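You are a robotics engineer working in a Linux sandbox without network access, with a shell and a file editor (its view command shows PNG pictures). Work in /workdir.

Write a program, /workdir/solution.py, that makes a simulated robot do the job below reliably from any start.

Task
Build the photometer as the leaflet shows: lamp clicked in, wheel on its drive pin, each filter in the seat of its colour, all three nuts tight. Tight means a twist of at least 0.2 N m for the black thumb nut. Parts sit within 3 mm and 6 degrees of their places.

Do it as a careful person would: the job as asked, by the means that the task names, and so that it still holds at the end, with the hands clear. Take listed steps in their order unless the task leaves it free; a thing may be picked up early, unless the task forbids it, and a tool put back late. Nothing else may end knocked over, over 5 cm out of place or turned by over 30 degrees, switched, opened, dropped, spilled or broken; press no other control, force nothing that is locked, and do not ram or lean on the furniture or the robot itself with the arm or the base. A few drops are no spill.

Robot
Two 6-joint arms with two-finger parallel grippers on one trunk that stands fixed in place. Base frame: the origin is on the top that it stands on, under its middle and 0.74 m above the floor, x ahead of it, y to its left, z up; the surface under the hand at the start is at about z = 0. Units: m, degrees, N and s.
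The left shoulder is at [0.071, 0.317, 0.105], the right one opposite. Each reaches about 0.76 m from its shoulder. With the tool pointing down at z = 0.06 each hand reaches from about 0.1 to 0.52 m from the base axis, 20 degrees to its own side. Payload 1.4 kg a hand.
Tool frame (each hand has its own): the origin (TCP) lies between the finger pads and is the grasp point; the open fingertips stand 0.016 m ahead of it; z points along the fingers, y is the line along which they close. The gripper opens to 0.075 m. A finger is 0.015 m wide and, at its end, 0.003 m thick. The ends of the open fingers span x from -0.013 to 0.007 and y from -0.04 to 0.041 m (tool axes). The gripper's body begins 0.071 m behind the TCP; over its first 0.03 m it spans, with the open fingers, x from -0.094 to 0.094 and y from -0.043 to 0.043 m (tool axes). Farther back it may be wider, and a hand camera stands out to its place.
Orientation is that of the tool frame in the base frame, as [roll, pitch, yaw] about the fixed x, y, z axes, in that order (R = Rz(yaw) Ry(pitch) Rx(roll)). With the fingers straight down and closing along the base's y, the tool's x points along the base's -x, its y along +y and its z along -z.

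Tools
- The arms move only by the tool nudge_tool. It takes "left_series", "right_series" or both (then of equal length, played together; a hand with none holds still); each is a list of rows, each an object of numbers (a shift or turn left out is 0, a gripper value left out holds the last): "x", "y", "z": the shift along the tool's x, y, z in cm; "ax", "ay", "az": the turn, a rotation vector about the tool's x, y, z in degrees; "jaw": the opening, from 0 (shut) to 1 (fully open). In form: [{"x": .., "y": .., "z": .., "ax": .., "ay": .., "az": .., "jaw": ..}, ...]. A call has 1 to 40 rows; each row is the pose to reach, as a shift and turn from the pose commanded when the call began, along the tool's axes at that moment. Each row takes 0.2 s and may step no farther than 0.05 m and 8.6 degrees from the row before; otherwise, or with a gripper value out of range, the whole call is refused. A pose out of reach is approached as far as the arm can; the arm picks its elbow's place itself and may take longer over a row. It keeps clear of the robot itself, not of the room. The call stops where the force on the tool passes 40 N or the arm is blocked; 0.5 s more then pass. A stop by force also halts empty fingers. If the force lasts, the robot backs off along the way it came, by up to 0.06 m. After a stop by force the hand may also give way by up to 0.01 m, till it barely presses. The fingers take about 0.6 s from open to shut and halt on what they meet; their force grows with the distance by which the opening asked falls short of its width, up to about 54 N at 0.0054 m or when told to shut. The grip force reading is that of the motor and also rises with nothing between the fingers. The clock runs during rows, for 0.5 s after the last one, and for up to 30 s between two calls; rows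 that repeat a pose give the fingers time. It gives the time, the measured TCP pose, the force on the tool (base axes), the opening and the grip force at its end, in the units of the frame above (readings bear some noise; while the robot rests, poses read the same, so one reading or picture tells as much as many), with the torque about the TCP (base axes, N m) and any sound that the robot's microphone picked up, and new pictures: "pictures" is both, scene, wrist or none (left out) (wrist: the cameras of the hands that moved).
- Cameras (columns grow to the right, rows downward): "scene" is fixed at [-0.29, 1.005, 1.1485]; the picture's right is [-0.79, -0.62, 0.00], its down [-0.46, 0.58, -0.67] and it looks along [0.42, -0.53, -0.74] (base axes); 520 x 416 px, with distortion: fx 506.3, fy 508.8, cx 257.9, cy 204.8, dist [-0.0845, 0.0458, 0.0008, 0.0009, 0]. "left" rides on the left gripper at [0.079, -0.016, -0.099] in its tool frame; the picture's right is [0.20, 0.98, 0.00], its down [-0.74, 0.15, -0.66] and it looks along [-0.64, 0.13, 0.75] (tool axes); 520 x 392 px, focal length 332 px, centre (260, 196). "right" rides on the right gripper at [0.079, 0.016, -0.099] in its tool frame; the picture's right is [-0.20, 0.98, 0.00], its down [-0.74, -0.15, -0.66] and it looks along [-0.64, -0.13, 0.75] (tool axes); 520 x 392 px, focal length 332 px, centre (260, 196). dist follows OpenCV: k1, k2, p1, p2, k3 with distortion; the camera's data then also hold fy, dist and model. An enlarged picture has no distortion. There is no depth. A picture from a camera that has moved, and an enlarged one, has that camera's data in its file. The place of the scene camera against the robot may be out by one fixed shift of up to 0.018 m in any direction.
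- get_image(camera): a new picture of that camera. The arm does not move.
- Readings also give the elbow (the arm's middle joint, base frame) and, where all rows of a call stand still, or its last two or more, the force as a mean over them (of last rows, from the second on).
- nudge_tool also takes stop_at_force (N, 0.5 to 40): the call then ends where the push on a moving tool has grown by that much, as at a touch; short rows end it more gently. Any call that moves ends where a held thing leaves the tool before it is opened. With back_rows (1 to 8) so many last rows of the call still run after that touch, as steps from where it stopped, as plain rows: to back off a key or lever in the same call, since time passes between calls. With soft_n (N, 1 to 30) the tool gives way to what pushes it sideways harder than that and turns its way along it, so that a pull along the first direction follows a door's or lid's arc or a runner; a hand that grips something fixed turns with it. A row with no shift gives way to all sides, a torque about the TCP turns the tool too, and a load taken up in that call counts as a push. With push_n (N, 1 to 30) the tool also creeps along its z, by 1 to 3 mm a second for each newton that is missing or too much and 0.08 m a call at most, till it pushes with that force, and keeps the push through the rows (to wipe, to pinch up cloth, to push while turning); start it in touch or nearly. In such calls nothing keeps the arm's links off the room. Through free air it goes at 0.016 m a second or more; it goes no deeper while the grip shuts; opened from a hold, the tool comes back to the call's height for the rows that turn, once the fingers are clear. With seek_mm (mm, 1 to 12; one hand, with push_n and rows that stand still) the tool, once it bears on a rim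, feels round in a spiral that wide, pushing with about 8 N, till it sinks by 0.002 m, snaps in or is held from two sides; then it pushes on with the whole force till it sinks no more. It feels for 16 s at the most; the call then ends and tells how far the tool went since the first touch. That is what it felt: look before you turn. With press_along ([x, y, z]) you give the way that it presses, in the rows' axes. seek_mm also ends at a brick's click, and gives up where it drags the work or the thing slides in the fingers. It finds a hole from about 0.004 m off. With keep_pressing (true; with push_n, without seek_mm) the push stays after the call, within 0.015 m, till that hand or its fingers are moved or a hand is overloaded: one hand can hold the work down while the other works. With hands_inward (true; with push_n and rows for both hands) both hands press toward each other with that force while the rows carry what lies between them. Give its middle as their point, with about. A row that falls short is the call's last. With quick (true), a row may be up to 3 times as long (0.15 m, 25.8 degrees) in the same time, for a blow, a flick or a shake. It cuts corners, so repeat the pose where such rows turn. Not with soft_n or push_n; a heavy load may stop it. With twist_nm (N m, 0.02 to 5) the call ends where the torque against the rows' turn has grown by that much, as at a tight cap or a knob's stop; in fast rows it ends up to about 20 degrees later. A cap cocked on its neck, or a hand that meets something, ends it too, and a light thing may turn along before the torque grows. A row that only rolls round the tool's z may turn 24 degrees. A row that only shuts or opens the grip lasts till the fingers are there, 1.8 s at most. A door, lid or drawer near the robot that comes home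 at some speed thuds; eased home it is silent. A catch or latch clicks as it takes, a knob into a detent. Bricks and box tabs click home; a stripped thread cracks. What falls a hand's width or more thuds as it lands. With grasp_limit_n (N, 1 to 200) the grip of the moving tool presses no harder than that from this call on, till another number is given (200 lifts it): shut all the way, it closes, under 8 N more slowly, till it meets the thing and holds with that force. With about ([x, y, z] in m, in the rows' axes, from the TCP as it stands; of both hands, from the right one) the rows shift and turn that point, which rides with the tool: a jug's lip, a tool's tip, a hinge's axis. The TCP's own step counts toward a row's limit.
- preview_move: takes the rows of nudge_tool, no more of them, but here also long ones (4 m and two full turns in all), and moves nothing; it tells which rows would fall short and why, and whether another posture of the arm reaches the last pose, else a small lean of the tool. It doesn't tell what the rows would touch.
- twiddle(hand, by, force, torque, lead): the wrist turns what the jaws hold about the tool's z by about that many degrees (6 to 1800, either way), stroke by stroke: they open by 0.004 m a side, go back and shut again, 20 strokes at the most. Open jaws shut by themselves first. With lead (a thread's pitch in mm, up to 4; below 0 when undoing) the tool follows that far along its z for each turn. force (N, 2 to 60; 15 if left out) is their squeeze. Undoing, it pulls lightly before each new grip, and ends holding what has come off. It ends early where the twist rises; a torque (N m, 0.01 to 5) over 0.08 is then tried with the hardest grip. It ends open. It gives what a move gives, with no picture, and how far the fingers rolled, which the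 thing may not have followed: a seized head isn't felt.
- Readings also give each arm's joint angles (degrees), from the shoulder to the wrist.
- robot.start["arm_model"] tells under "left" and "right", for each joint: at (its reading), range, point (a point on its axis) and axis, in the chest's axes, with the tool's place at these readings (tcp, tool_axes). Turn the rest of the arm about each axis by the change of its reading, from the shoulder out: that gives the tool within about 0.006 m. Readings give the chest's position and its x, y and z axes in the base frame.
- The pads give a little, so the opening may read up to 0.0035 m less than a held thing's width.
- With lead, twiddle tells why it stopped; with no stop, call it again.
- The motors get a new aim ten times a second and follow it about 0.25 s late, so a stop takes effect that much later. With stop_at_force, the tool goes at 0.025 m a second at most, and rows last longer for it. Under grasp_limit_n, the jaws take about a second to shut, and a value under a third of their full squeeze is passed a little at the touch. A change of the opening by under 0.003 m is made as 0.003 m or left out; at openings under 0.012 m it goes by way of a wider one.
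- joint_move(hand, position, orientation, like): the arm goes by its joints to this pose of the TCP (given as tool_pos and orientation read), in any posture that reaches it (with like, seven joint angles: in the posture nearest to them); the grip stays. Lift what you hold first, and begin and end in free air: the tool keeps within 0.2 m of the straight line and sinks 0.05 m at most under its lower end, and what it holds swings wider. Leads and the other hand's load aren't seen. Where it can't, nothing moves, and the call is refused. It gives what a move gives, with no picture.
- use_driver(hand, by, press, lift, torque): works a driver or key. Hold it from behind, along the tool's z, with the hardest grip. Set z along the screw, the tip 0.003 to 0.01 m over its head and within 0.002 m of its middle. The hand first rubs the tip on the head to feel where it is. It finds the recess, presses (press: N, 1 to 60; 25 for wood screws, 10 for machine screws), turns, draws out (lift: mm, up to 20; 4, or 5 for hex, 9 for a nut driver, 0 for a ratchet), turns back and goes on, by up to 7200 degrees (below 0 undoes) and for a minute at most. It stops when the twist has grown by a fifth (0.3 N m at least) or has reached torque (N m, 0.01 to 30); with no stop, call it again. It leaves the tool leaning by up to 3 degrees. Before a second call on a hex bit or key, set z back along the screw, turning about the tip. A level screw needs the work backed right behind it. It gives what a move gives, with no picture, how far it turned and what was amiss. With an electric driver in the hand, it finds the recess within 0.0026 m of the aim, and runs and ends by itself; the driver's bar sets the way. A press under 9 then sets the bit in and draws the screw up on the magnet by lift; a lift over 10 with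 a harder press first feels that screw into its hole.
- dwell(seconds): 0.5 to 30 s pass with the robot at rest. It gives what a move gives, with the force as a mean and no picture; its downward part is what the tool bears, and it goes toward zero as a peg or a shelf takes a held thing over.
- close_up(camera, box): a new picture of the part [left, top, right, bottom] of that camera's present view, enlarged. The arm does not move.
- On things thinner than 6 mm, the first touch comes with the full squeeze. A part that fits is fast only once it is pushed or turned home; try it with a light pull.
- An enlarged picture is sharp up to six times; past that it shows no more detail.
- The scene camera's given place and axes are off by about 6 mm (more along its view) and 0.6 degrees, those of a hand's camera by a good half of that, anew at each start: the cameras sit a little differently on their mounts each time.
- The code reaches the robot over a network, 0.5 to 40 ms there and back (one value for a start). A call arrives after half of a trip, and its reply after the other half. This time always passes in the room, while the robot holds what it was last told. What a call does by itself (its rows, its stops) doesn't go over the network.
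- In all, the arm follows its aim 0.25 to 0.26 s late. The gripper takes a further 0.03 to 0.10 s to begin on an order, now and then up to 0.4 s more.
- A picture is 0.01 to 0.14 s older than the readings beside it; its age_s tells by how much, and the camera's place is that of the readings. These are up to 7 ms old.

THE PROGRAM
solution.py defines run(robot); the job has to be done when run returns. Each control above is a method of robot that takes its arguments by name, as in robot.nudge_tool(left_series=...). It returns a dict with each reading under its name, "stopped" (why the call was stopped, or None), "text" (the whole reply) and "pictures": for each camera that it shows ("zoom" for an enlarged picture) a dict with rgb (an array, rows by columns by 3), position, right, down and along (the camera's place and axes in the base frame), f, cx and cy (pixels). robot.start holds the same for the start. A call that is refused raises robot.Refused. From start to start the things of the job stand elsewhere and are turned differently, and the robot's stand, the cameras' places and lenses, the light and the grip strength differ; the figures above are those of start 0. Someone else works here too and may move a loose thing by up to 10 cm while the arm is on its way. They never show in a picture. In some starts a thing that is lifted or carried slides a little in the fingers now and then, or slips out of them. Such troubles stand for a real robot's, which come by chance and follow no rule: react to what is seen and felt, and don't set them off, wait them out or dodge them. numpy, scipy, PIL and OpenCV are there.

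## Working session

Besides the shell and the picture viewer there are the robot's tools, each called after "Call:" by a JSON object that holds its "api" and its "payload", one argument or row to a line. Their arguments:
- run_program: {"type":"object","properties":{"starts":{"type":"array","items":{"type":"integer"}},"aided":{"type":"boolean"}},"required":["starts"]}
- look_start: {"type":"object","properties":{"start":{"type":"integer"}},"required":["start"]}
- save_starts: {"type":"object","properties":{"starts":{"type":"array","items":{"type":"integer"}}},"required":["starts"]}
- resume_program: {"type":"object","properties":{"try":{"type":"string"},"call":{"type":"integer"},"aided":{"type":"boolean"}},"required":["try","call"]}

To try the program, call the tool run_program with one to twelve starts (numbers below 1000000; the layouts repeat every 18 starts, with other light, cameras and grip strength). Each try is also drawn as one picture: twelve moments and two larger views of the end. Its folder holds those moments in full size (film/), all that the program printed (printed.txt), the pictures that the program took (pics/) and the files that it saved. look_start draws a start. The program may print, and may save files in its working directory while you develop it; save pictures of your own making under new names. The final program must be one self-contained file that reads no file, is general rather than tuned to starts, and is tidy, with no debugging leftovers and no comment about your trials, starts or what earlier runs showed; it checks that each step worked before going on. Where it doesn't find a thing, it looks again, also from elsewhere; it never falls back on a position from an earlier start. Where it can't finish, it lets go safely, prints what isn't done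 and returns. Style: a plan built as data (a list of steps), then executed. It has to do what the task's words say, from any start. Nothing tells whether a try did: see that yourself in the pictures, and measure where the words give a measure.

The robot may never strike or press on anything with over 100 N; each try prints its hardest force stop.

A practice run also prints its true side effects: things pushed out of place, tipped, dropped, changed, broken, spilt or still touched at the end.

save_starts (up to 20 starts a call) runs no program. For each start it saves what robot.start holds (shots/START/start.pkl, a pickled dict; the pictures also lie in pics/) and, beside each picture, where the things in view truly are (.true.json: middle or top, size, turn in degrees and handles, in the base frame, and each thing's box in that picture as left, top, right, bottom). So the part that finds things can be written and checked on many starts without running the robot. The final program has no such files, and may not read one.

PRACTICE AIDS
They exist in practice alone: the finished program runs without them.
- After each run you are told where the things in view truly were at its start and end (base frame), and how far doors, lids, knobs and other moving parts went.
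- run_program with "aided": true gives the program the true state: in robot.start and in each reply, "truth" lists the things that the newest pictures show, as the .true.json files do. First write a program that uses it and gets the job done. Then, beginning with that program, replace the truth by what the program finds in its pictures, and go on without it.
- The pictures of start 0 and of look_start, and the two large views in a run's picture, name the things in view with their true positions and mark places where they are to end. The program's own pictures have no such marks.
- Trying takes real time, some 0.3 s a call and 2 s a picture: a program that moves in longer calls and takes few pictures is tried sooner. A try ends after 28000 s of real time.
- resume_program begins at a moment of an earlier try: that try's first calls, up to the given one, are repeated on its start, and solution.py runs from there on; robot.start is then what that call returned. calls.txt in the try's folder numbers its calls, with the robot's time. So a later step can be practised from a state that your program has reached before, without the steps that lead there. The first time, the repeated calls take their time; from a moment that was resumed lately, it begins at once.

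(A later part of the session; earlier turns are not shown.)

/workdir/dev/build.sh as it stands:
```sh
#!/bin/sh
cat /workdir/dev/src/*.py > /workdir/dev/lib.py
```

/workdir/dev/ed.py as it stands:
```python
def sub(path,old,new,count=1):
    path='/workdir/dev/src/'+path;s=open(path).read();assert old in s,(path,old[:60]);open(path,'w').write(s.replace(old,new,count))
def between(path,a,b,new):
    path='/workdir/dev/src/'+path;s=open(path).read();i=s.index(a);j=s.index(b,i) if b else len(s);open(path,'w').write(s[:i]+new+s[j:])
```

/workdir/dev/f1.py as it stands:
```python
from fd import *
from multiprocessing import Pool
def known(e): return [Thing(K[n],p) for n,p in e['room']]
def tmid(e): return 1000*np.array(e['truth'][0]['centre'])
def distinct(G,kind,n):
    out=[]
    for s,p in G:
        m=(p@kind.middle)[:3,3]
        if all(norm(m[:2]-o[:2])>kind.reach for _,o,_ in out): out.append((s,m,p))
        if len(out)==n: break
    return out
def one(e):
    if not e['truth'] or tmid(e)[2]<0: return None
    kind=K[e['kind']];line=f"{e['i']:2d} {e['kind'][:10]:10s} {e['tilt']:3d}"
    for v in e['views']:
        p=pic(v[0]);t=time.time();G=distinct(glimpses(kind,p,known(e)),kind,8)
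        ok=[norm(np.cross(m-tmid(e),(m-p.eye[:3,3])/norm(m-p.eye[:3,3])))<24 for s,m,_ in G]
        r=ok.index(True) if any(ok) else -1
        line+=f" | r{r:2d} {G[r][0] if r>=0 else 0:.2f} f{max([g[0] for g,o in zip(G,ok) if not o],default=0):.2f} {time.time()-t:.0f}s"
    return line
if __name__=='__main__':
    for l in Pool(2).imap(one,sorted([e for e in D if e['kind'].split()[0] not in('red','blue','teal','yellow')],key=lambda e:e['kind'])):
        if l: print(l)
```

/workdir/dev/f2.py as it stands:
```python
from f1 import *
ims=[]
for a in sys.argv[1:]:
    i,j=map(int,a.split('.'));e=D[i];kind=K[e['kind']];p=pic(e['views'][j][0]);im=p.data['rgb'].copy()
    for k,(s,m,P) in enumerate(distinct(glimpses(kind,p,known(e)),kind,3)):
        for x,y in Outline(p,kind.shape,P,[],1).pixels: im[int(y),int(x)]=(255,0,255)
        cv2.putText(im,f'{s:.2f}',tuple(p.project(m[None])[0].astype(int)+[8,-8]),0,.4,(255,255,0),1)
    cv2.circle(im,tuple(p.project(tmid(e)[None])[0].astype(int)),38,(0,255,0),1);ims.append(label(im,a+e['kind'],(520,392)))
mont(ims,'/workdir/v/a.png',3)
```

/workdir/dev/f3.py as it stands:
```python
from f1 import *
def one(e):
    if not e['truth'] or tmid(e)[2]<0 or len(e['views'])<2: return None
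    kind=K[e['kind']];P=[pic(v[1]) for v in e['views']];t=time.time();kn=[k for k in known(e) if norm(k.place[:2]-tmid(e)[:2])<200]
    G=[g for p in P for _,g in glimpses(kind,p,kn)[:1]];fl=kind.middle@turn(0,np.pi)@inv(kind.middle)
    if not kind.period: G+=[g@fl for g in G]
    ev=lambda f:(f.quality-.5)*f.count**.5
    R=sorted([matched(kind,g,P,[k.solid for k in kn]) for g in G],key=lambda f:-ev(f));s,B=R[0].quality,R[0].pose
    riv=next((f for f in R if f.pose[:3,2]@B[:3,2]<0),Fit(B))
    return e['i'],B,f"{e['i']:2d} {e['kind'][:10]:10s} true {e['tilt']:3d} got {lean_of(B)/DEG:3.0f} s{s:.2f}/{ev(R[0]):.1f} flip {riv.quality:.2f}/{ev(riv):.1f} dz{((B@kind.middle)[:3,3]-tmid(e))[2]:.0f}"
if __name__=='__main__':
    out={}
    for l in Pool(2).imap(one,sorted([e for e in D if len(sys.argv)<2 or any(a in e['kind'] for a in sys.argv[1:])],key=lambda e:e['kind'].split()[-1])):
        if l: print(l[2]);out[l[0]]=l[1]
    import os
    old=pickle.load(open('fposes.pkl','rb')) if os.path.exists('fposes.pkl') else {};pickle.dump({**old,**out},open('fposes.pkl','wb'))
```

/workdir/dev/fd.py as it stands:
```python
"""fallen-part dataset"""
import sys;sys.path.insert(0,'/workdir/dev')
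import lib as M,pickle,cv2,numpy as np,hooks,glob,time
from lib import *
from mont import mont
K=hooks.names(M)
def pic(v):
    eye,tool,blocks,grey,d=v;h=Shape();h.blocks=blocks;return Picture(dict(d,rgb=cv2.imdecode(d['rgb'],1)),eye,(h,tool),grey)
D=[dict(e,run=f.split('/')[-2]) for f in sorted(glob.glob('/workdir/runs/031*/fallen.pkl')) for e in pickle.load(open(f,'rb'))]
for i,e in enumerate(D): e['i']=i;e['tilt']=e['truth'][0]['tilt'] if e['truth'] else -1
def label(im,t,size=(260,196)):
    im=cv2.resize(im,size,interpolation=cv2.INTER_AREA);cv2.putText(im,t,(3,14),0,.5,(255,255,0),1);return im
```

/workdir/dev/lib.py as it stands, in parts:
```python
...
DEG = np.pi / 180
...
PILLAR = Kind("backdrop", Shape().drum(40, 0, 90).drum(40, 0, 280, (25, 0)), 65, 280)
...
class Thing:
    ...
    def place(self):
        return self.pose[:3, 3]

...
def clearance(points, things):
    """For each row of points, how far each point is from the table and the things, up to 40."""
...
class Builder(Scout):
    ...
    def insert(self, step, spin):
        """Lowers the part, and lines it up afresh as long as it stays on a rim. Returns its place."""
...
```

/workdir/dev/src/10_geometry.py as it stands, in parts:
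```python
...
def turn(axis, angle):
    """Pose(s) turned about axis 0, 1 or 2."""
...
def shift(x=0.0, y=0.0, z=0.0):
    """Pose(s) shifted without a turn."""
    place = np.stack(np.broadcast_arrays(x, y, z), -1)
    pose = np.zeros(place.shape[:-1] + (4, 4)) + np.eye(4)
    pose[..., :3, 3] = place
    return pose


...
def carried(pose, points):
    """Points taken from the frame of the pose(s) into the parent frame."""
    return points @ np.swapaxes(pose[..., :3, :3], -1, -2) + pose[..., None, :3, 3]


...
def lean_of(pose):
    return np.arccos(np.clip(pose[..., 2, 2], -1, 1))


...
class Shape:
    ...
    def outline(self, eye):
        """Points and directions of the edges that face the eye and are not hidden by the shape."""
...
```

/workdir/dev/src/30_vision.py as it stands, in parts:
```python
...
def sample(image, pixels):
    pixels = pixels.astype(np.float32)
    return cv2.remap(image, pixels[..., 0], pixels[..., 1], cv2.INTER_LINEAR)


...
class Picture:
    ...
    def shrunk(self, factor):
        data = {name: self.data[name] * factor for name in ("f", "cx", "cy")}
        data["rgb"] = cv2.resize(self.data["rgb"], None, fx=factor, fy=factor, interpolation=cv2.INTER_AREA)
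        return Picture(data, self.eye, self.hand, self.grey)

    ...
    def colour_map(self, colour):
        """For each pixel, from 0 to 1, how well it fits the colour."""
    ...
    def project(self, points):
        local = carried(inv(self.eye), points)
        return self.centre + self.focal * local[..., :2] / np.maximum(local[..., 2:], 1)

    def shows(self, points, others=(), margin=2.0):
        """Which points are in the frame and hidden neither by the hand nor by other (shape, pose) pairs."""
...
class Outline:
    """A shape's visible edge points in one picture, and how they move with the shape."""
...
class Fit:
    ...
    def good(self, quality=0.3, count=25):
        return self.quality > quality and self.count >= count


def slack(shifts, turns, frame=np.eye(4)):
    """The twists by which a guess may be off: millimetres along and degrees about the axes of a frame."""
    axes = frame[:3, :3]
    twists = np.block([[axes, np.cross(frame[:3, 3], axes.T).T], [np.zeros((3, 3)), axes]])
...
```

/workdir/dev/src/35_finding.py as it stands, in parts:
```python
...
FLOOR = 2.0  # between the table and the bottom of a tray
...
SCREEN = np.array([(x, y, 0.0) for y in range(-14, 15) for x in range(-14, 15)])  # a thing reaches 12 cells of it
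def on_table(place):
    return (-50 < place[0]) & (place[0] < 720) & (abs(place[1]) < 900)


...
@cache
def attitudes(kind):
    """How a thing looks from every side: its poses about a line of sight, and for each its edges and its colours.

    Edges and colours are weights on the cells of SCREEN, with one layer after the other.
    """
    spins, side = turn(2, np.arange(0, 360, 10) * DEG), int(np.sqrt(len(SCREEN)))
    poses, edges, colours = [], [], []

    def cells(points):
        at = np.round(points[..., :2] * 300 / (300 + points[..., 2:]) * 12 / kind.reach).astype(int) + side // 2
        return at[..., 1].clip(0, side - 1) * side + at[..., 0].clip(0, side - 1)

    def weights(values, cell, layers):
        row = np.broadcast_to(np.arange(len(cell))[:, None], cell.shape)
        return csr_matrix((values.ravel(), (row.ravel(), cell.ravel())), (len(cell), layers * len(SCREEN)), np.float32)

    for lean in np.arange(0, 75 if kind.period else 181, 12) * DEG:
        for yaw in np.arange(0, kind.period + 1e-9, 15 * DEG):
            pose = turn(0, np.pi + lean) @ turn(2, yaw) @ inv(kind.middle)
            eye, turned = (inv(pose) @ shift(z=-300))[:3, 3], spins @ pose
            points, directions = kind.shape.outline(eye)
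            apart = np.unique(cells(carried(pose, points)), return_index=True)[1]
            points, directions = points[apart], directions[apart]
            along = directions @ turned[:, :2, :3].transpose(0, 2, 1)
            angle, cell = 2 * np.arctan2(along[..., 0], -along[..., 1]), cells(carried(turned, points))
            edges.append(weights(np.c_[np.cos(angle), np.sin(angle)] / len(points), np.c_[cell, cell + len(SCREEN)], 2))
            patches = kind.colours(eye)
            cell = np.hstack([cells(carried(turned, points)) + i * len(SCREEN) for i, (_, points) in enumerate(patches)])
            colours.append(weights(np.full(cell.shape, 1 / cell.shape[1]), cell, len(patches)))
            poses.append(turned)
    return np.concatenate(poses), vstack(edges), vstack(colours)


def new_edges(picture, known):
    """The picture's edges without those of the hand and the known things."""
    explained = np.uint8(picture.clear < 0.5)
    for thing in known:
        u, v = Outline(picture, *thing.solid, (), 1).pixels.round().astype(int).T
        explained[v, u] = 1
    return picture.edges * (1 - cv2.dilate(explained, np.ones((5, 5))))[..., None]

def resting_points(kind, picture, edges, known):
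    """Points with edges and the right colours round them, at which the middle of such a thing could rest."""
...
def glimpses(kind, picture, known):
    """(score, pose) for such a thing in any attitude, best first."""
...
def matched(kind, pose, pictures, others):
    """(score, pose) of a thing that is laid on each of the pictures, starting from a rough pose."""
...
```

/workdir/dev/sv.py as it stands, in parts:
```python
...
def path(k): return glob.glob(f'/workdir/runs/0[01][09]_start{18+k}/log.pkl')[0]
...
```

View /workdir/v/a.png

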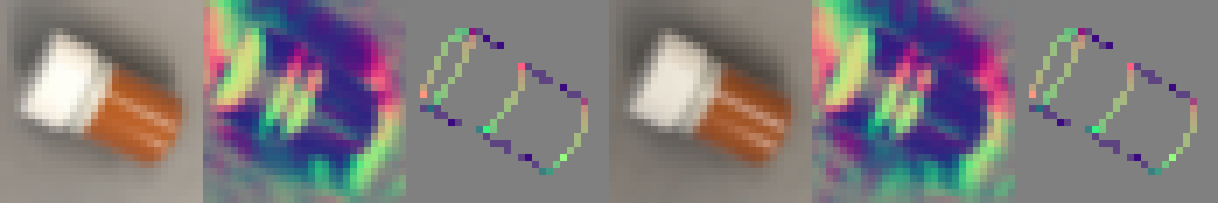

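```bash
cd /workdir/dev; cat > a_.py <<'EOF'
from f1 import *
for i in (15,29,18):
  e=D[i];kind=K[e['kind']];kn=[k for k in known(e) if norm(k.place[:2]-tmid(e)[:2])<200];print(tmid(e),[(k.kind.name,k.place) for k in kn if norm(k.place[:2]-tmid(e)[:2])<60])
  for v in e['views']:
    p=pic(v[1]);G=glimpses(kind,p,kn);q=p.shrunk(min(1,20*p.eye[2,3]/p.focal/kind.reach));pts=resting_points(kind,q,new_edges(q,kn),kn)
    print(p.eye[:3,3],len(pts),pts.min(0),pts.max(0),[(round(float(s),2),round(lean_of(g)/DEG),(g@kind.middle)[:3,3]) for s,g in G[:1]])
EOF
python a_.py 2>&1 | grep -v Warn; sed -n '/^def resting_points/,/^def matched/p' src/35_finding.py
```

```text
[172. 161.  16.] []
[149.1  54.6 266.9] 1341 [114.4 103.4  18. ] [243.2 217.6  18. ] [(0.54, 23, array([186.7, 154.9,  18. ]))]
[ 52.3 182.9 234. ] 1200 [111.7  94.2  18. ] [230.3 210.8  18. ] [(0.5, 153, array([162.6, 166.1,  18. ]))]
[261.1 254.6 232.8] 1076 [86.3 85.2 18. ] [245.4 209.7 104. ] [(0.54, 149, array([161.4, 174.9,  18. ]))]
[ 303. -184.   16.] []
[ 323.2 -374.7  226.8] 850 [ 234.5 -236.2   18. ] [ 360.3 -118.4   18. ] [(0.54, 137, array([ 323.8, -183.2,   18. ]))]
[ 217.7 -213.   237. ] 1692 [ 273.1 -248.6   18. ] [418.1 -81.1  18. ] [(0.5, 153, array([ 327. , -181.4,   18. ]))]
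[ 404.5 -220.8  282.7] 1610 [ 216.5 -247.3   18. ] [ 378.8 -121.4   18. ] [(0.58, 160, array([ 315.2, -183.5,   18. ]))]
[420.  22.  13.] []
[343.8   9.2 309.5] 3417 [373.5 -11.3   9. ] [473.   57.9   9. ] [(0.66, 15, array([420.4,  24.5,   9. ]))]
[143.2  23.4 224.6] 325 [360.5 -15.5   9. ] [401.8  57.    9. ] [(0.35, 153, array([401.8,  33.8,   9. ]))]
[395.6  95.  252.4] 2214 [376.9 -25.9   9. ] [464.   62.4   9. ] [(0.66, 52, array([423.6,  18.4,   9. ]))]
def resting_points(kind, picture, edges, known):
    """Points with edges and the right colours round them, at which the middle of such a thing could rest."""
    eye, thickness = picture.eye[:3, 3], min(kind.radius, kind.height / 2)
    colour = np.max([picture.colour_map(colour) for colour, _ in (*kind.patches, *kind.flanks)], 0)
    promise = (cv2.blur(colour, (27, 27)) * cv2.blur(norm(edges, axis=2), (27, 27)))[::2, ::2]
    v, u = np.nonzero(promise > 0.02)
    rays = np.c_[(2 * np.c_[u, v] - picture.centre) / picture.focal, np.ones(len(u))] @ picture.eye[:3, :3].T
    points = np.vstack([eye + rays * (z + thickness - eye[2]) / rays[:, 2:].clip(max=-0.1) for z in (FLOOR, 32, 62, 88)])
    gaps = clearance(points, known)
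    fine = np.flatnonzero((gaps > 0.4 * thickness) & (gaps < thickness + 8) & on_table(points.T)
                          & (norm(points - eye, axis=1) < 1.5 * eye[2]))
    return points[fine[np.argsort(-np.tile(promise[v, u], 4)[fine])[:8000]]]


def glimpses(kind, picture, known):
    """(score, pose) for such a thing in any attitude, best first."""
    poses, edges, colours = attitudes(kind)
    picture = picture.shrunk(min(1, 20 * picture.eye[2, 3] / picture.focal / kind.reach))
    fresh = new_edges(picture, known)
    middles, eye, found = resting_points(kind, picture, fresh, known), picture.eye[:3, 3], []
    blurred = cv2.GaussianBlur(fresh, (0, 0), 0.9)
    tints = [picture.colour_map(colour) for colour, _ in (*kind.patches, *kind.flanks)]
    for first in range(0, len(middles), 500):
        frames = shift(*middles[first:first + 500].T)
        sight = frames[:, :3, 3] - eye
        axes = np.stack([np.cross(picture.eye[:3, 1], sight), np.cross(sight, np.cross(picture.eye[:3, 1], sight)), sight], 2)
        frames[:, :3, :3] = axes / norm(axes, axis=1, keepdims=True)
        pixels = picture.project(carried(frames, SCREEN * kind.reach / 12))
        scores = ((edges @ np.hstack(cv2.split(sample(blurred, pixels))).T)
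                  * (colours @ np.hstack([sample(tint, pixels) for tint in tints]).T))
        found += zip(scores.max(0), middles[first:], frames @ poses[scores.argmax(0)])
    best = []
    for each in sorted(found, key=lambda each: -each[0]):
        if len(best) < 3 and all(norm((each[1] - other[1])[:2]) > kind.reach for other in best):
            best.append(each)
    return [(score, pose) for score, _, pose in best]


def matched(kind, pose, pictures, others):
```

```bash
cd /workdir/dev; cat > /tmp/e.py <<'EOF'
import sys;sys.path.insert(0,'/workdir/dev')
from ed import *
F='35_finding.py'
between(F,'@cache\ndef attitudes','def matched','''@cache
def attitudes(kind):
    """How a thing looks from every side: its poses about a line of sight, by lean, and for each its edges and colours.

    Edges and colours are weights on the cells of SCREEN, with one layer after the other.
    """
    leans, spins = np.arange(0, 75 if kind.period else 181, 12) * DEG, turn(2, np.arange(0, 360, 10) * DEG)
    poses, edges, colours = [], [], []

    def cells(points):
        at = np.round(points[..., :2] * 300 / (300 + points[..., 2:]) * 12 / kind.reach).astype(int).clip(-14, 14) + 14
        return 29 * at[..., 1] + at[..., 0]

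    def weights(values, cell, layers):
        row = np.broadcast_to(np.arange(len(cell))[:, None], cell.shape)
        return csr_matrix((values.ravel(), (row.ravel(), cell.ravel())), (len(cell), layers * len(SCREEN)), np.float32)

    for lean in leans:
        for yaw in np.arange(0, kind.period + 1e-9, 15 * DEG):
            pose = turn(0, np.pi + lean) @ turn(2, yaw) @ inv(kind.middle)
            eye, turned = (inv(pose) @ shift(z=-300))[:3, 3], spins @ pose
            points, directions = kind.shape.outline(eye)
            apart = np.unique(cells(carried(pose, points)), return_index=True)[1]
            along = directions[apart] @ turned[:, :2, :3].transpose(0, 2, 1)
            angle, cell = 2 * np.arctan2(along[..., 0], -along[..., 1]), cells(carried(turned, points[apart]))
            edges.append(weights(np.c_[np.cos(angle), np.sin(angle)] / len(apart), np.c_[cell, cell + len(SCREEN)], 2))
            patches = kind.colours(eye)
            cell = np.hstack([cells(carried(turned, points)) + i * len(SCREEN) for i, (_, points) in enumerate(patches)])
            colours.append(weights(np.full(cell.shape, 1 / cell.shape[1]), cell, len(patches)))
            poses.append(turned)
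    return np.reshape(poses, (len(leans), -1, 4, 4)), vstack(edges), vstack(colours)


def new_edges(picture, known):
    """The picture's edges without those of the hand and the known things."""
    explained = np.uint8(picture.clear < 0.5)
    for thing in known:
        u, v = Outline(picture, *thing.solid, (), 1).pixels.round().astype(int).T
        explained[v, u] = 1
    return picture.edges * (1 - cv2.dilate(explained, np.ones((5, 5))))[..., None]


def resting_frames(kind, picture, promise, known):
    """Where the middle of such a thing could rest behind the most promising pixels, with z along the line of sight."""
    eye, thickness = picture.eye[:3, 3], min(kind.radius, kind.height / 2)
    v, u = 2 * np.array(np.nonzero(promise[::2, ::2] > 0.02))
    rays = np.c_[(np.c_[u, v] - picture.centre) / picture.focal, np.ones(len(u))] @ picture.eye[:3, :3].T
    points = np.vstack([eye + rays * (z + thickness - eye[2]) / rays[:, 2:].clip(max=-0.1) for z in (FLOOR, 32, 62, 88)])
    gaps = clearance(points, known)
    fine = np.flatnonzero((gaps > 0.4 * thickness) & (gaps < thickness + 8) & (norm(points - eye, axis=1) < 1.6 * eye[2]))
    points = points[fine[np.argsort(-np.tile(promise[v, u], 4)[fine])]]
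    points = points[on_table(points.T) & picture.shows(points, [thing.solid for thing in known if thing.kind is PILLAR])]
    frames = shift(*points[:8000].T)
    sight = frames[:, :3, 3] - eye
    across = np.cross(picture.eye[:3, 1], sight)
    axes = np.stack([across, np.cross(sight, across), sight], 2)
    frames[:, :3, :3] = axes / norm(axes, axis=1, keepdims=True)
    return frames


def glimpses(kind, picture, known, count, apart):
    """The likeliest (score, pose) for such a thing in any attitude; at one place, their axes are that far apart."""
    turned, edges, colours = attitudes(kind)
    picture = picture.shrunk(min(1, 20 * picture.eye[2, 3] / picture.focal / kind.reach))
    fresh = cv2.GaussianBlur(new_edges(picture, known), (0, 0), 0.9)
    tints = [picture.colour_map(colour) for colour, _ in (*kind.patches, *kind.flanks)]
    promise = cv2.blur(np.max(tints, 0), (27, 27)) * cv2.blur(norm(fresh, axis=2), (27, 27))
    frames, scores, poses = resting_frames(kind, picture, promise, known), [[]], [np.zeros((0, 4, 4))]
    for first in range(0, len(frames), 500):
        pixels = picture.project(carried(frames[first:first + 500], SCREEN * kind.reach / 12))
        merit = ((edges @ np.hstack(cv2.split(sample(fresh, pixels))).T)
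                 * (colours @ np.hstack([sample(tint, pixels) for tint in tints]).T))
        for options, merits in zip(turned, np.split(merit, len(turned))):
            scores.append(merits.max(0)), poses.append(frames[first:first + 500] @ options[merits.argmax(0)])
    scores, poses, found = np.concatenate(scores), np.concatenate(poses) @ kind.middle, []
    while len(found) < count and scores.max(initial=0) > 0.1:
        best = poses[scores.argmax()]
        found.append((scores.max(), best @ inv(kind.middle)))
        scores[(norm(poses[:, :2, 3] - best[:2, 3], axis=1) < kind.reach) & (lean_of(inv(best) @ poses) <= apart)] = 0
    return found


''')
s=open('/workdir/dev/src/'+F).read()+'''

def recognised(kind, pictures, guesses, known):
    """The fit that explains most in close pictures from several sides, whichever way up the thing lies."""
    guesses = guesses + [pose for picture in pictures for _, pose in glimpses(kind, picture, known, 4, 30 * DEG)]
    others = [thing.solid for thing in known]
    fits = sorted((matched(kind, pose, pictures, others) for pose in guesses), key=lambda laid: -laid.evidence)
    for laid in fits[:0 if kind.period else 2]:
        fits.append(matched(kind, laid.pose @ kind.middle @ turn(0, np.pi) @ inv(kind.middle), pictures, others))
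    return max(fits, key=lambda laid: laid.evidence, default=Fit(None))
'''
open('/workdir/dev/src/'+F,'w').write(s)
sub('30_vision.py','''        return self.quality > quality and self.count >= count
''','''        return self.quality > quality and self.count >= count

    @property
    def evidence(self):
        return (self.quality - 0.45) * np.sqrt(self.count)
''')
EOF
python /tmp/e.py; sh build.sh; sed -i 's/glimpses(kind,p,known(e))/glimpses(kind,p,known(e),5,np.pi)/' f1.py f2.py; python - <<'EOF'
s=open('f3.py').read()
a=s.index("    G=[g for");b=s.index("    return e['i']")
s=s[:a]+"""    R=[];m0=M.matched
    def mm(*a): R.append(m0(*a));return R[-1]
    M.matched=mm;F=recognised(kind,P,[],kn);M.matched=m0
    ev=lambda f:f.evidence
    R.sort(key=lambda f:-ev(f));s,B=R[0].quality,R[0].pose
    riv=next((f for f in R if f.pose[:3,2]@B[:3,2]<.7),Fit(B))
"""+s[b:].replace('[2]:.0f}"','[2]:.0f} {time.time()-t:.0f}s"')
open('f3.py','w').write(s)
EOF
OMP_NUM_THREADS=1 python f3.py 2>&1| sed 's/  */ /g;s/true //;s/got//;s/flip//' | paste - - - ;OMP_NUM_THREADS=1 python f1.py | grep 'spacer\|nut\|bridge\|wheel'
```

```text
27 bridge 7  7 s0.88/11.1  0.30/-2.5 dz4 3s	41 bridge 0  0 s0.92/13.7  0.46/0.2 dz1 4s	54 bridge 24  25 s0.86/7.1  0.51/1.5 dz0 3s
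 4 diffuser 180  179 s0.92/11.4  0.90/8.1 dz4 5s	18 diffuser 87  86 s0.72/5.0  0.52/1.6 dz3 5s	46 diffuser 180  180 s0.90/10.6  0.92/8.2 dz2 5s
 3 white filt 180  180 s0.89/10.5  0.72/5.0 dz2 6s	 7 red filter 180  180 s0.84/9.2  0.69/4.6 dz2 5s	10 teal filte 0  0 s0.95/9.7  0.76/7.5 dz2 4s
11 yellow fil 0  0 s0.94/9.2  0.70/5.8 dz1 5s	17 white filt 0  1 s0.96/9.8  0.74/7.0 dz3 4s	21 red filter 0  0 s0.94/9.1  0.67/5.2 dz-0 6s
22 blue filte 90  90 s0.73/5.9  0.61/3.4 dz3 5s	25 teal filte 0  1 s0.89/8.0  0.66/4.8 dz2 5s	26 yellow fil 0  0 s0.91/8.8  0.69/5.7 dz2 6s
31 white filt 0  0 s0.93/9.1  0.68/5.5 dz1 6s	35 red filter 180  179 s0.85/8.6  0.67/3.8 dz2 4s	36 blue filte 90  90 s0.76/5.5  0.56/2.3 dz3 5s
39 teal filte 0  1 s0.96/9.4  0.76/7.1 dz3 5s	40 yellow fil 0  1 s0.85/7.7  0.68/5.5 dz1 5s	48 red filter 90  90 s0.63/3.8  0.59/2.6 dz2 4s
49 blue filte 90  90 s0.70/4.7  0.53/1.6 dz3 5s	52 teal filte 0  0 s0.88/8.2  0.64/4.5 dz1 5s	 0 hood 90  90 s0.87/11.2  0.61/4.1 dz2 6s
14 hood 89  90 s0.82/10.5  0.55/2.6 dz1 7s	28 hood 90  90 s0.79/8.9  0.43/-0.4 dz-0 7s	43 hood 90  89 s0.64/4.9  0.57/3.3 dz0 7s
 6 thumb nut 180  175 s0.54/1.7  0.50/0.8 dz4 4s	 9 thumb nut 90  88 s0.68/4.6  0.38/-1.4 dz1 5s	 5 lamp plug 180  180 s0.67/4.1  0.53/1.3 dz2 4s
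33 lamp plug 0  0 s0.82/6.5  0.64/3.8 dz2 5s	 2 spacer 90  89 s0.79/6.6  0.73/5.1 dz1 5s	 8 spacer 111  111 s0.82/7.1  0.82/6.1 dz2 5s
16 spacer 90  76 s0.41/-0.7  0.33/-1.8 dz4 4s	23 spacer 90  90 s0.71/4.2  0.68/3.8 dz1 3s	30 spacer 90  90 s0.76/6.2  0.75/5.9 dz0 4s
37 spacer 90  90 s0.82/7.9  0.79/6.7 dz1 4s	45 spacer 90  91 s0.72/5.4  0.69/4.4 dz3 4s	50 spacer 90  90 s0.68/3.9  0.62/2.9 dz1 4s
 1 vial 0  0 s0.72/5.2  0.25/-4.8 dz1 5s	15 vial 88  87 s0.67/5.4  0.29/-4.0 dz-0 6s	29 vial 88  87 s0.61/3.9  0.35/-2.1 dz2 5s
44 vial 88  88 s0.65/4.8  0.38/-1.6 dz4 5s	13 wheel 0  0 s0.93/26.2  0.00/-0.0 dz2 10s	42 wheel 7  7 s0.89/23.1  0.00/-0.0 dz3 8s
55 wheel 0  1 s0.90/23.5  0.00/-0.0 dz3 11s		
27 bridge       7 | r-1 0.00 f0.13 0s | r 0 0.60 f0.23 0s | r-1 0.00 f0.47 0s
41 bridge       0 | r 0 0.41 f0.00 0s | r 0 0.46 f0.19 0s | r 0 0.42 f0.16 0s
54 bridge      24 | r-1 0.00 f0.12 0s | r-1 0.00 f0.27 0s | r 0 0.32 f0.15 0s
 2 spacer      90 | r 1 0.58 f0.67 1s | r-1 0.00 f0.46 1s | r 0 0.60 f0.43 0s
 8 spacer     111 | r 0 0.54 f0.45 0s | r 0 0.61 f0.48 1s | r 0 0.51 f0.49 1s
16 spacer      90 | r 0 0.49 f0.43 1s | r 3 0.37 f0.65 1s | r 4 0.35 f0.42 0s
23 spacer      90 | r 1 0.49 f0.68 1s | r-1 0.00 f0.68 1s | r 2 0.35 f0.65 0s
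30 spacer      90 | r 2 0.48 f0.49 1s | r 0 0.58 f0.45 1s | r 1 0.53 f0.57 1s
37 spacer      90 | r 2 0.56 f0.63 1s | r 0 0.52 f0.52 1s | r 1 0.41 f0.42 0s
45 spacer      90 | r 0 0.64 f0.44 1s | r 0 0.57 f0.40 1s | r 0 0.66 f0.49 1s
50 spacer      90 | r 3 0.36 f0.43 1s | r 0 0.46 f0.46 1s | r-1 0.00 f0.57 1s
 6 thumb nut  180 | r 0 0.42 f0.25 1s | r 0 0.62 f0.22 1s | r-1 0.00 f0.22 0s
 9 thumb nut   90 | r 0 0.62 f0.27 1s | r-1 0.00 f0.39 1s | r 0 0.44 f0.33 1s
13 wheel        0 | r 0 0.32 f0.00 1s | r 0 0.12 f0.00 0s | r 0 0.41 f0.00 1s
42 wheel        7 | r 0 0.17 f0.00 1s | r 0 0.15 f0.00 0s | r 0 0.19 f0.00 0s
55 wheel        0 | r 0 0.30 f0.00 1s | r 0 0.15 f0.00 0s | r 0 0.28 f0.00 1s
```

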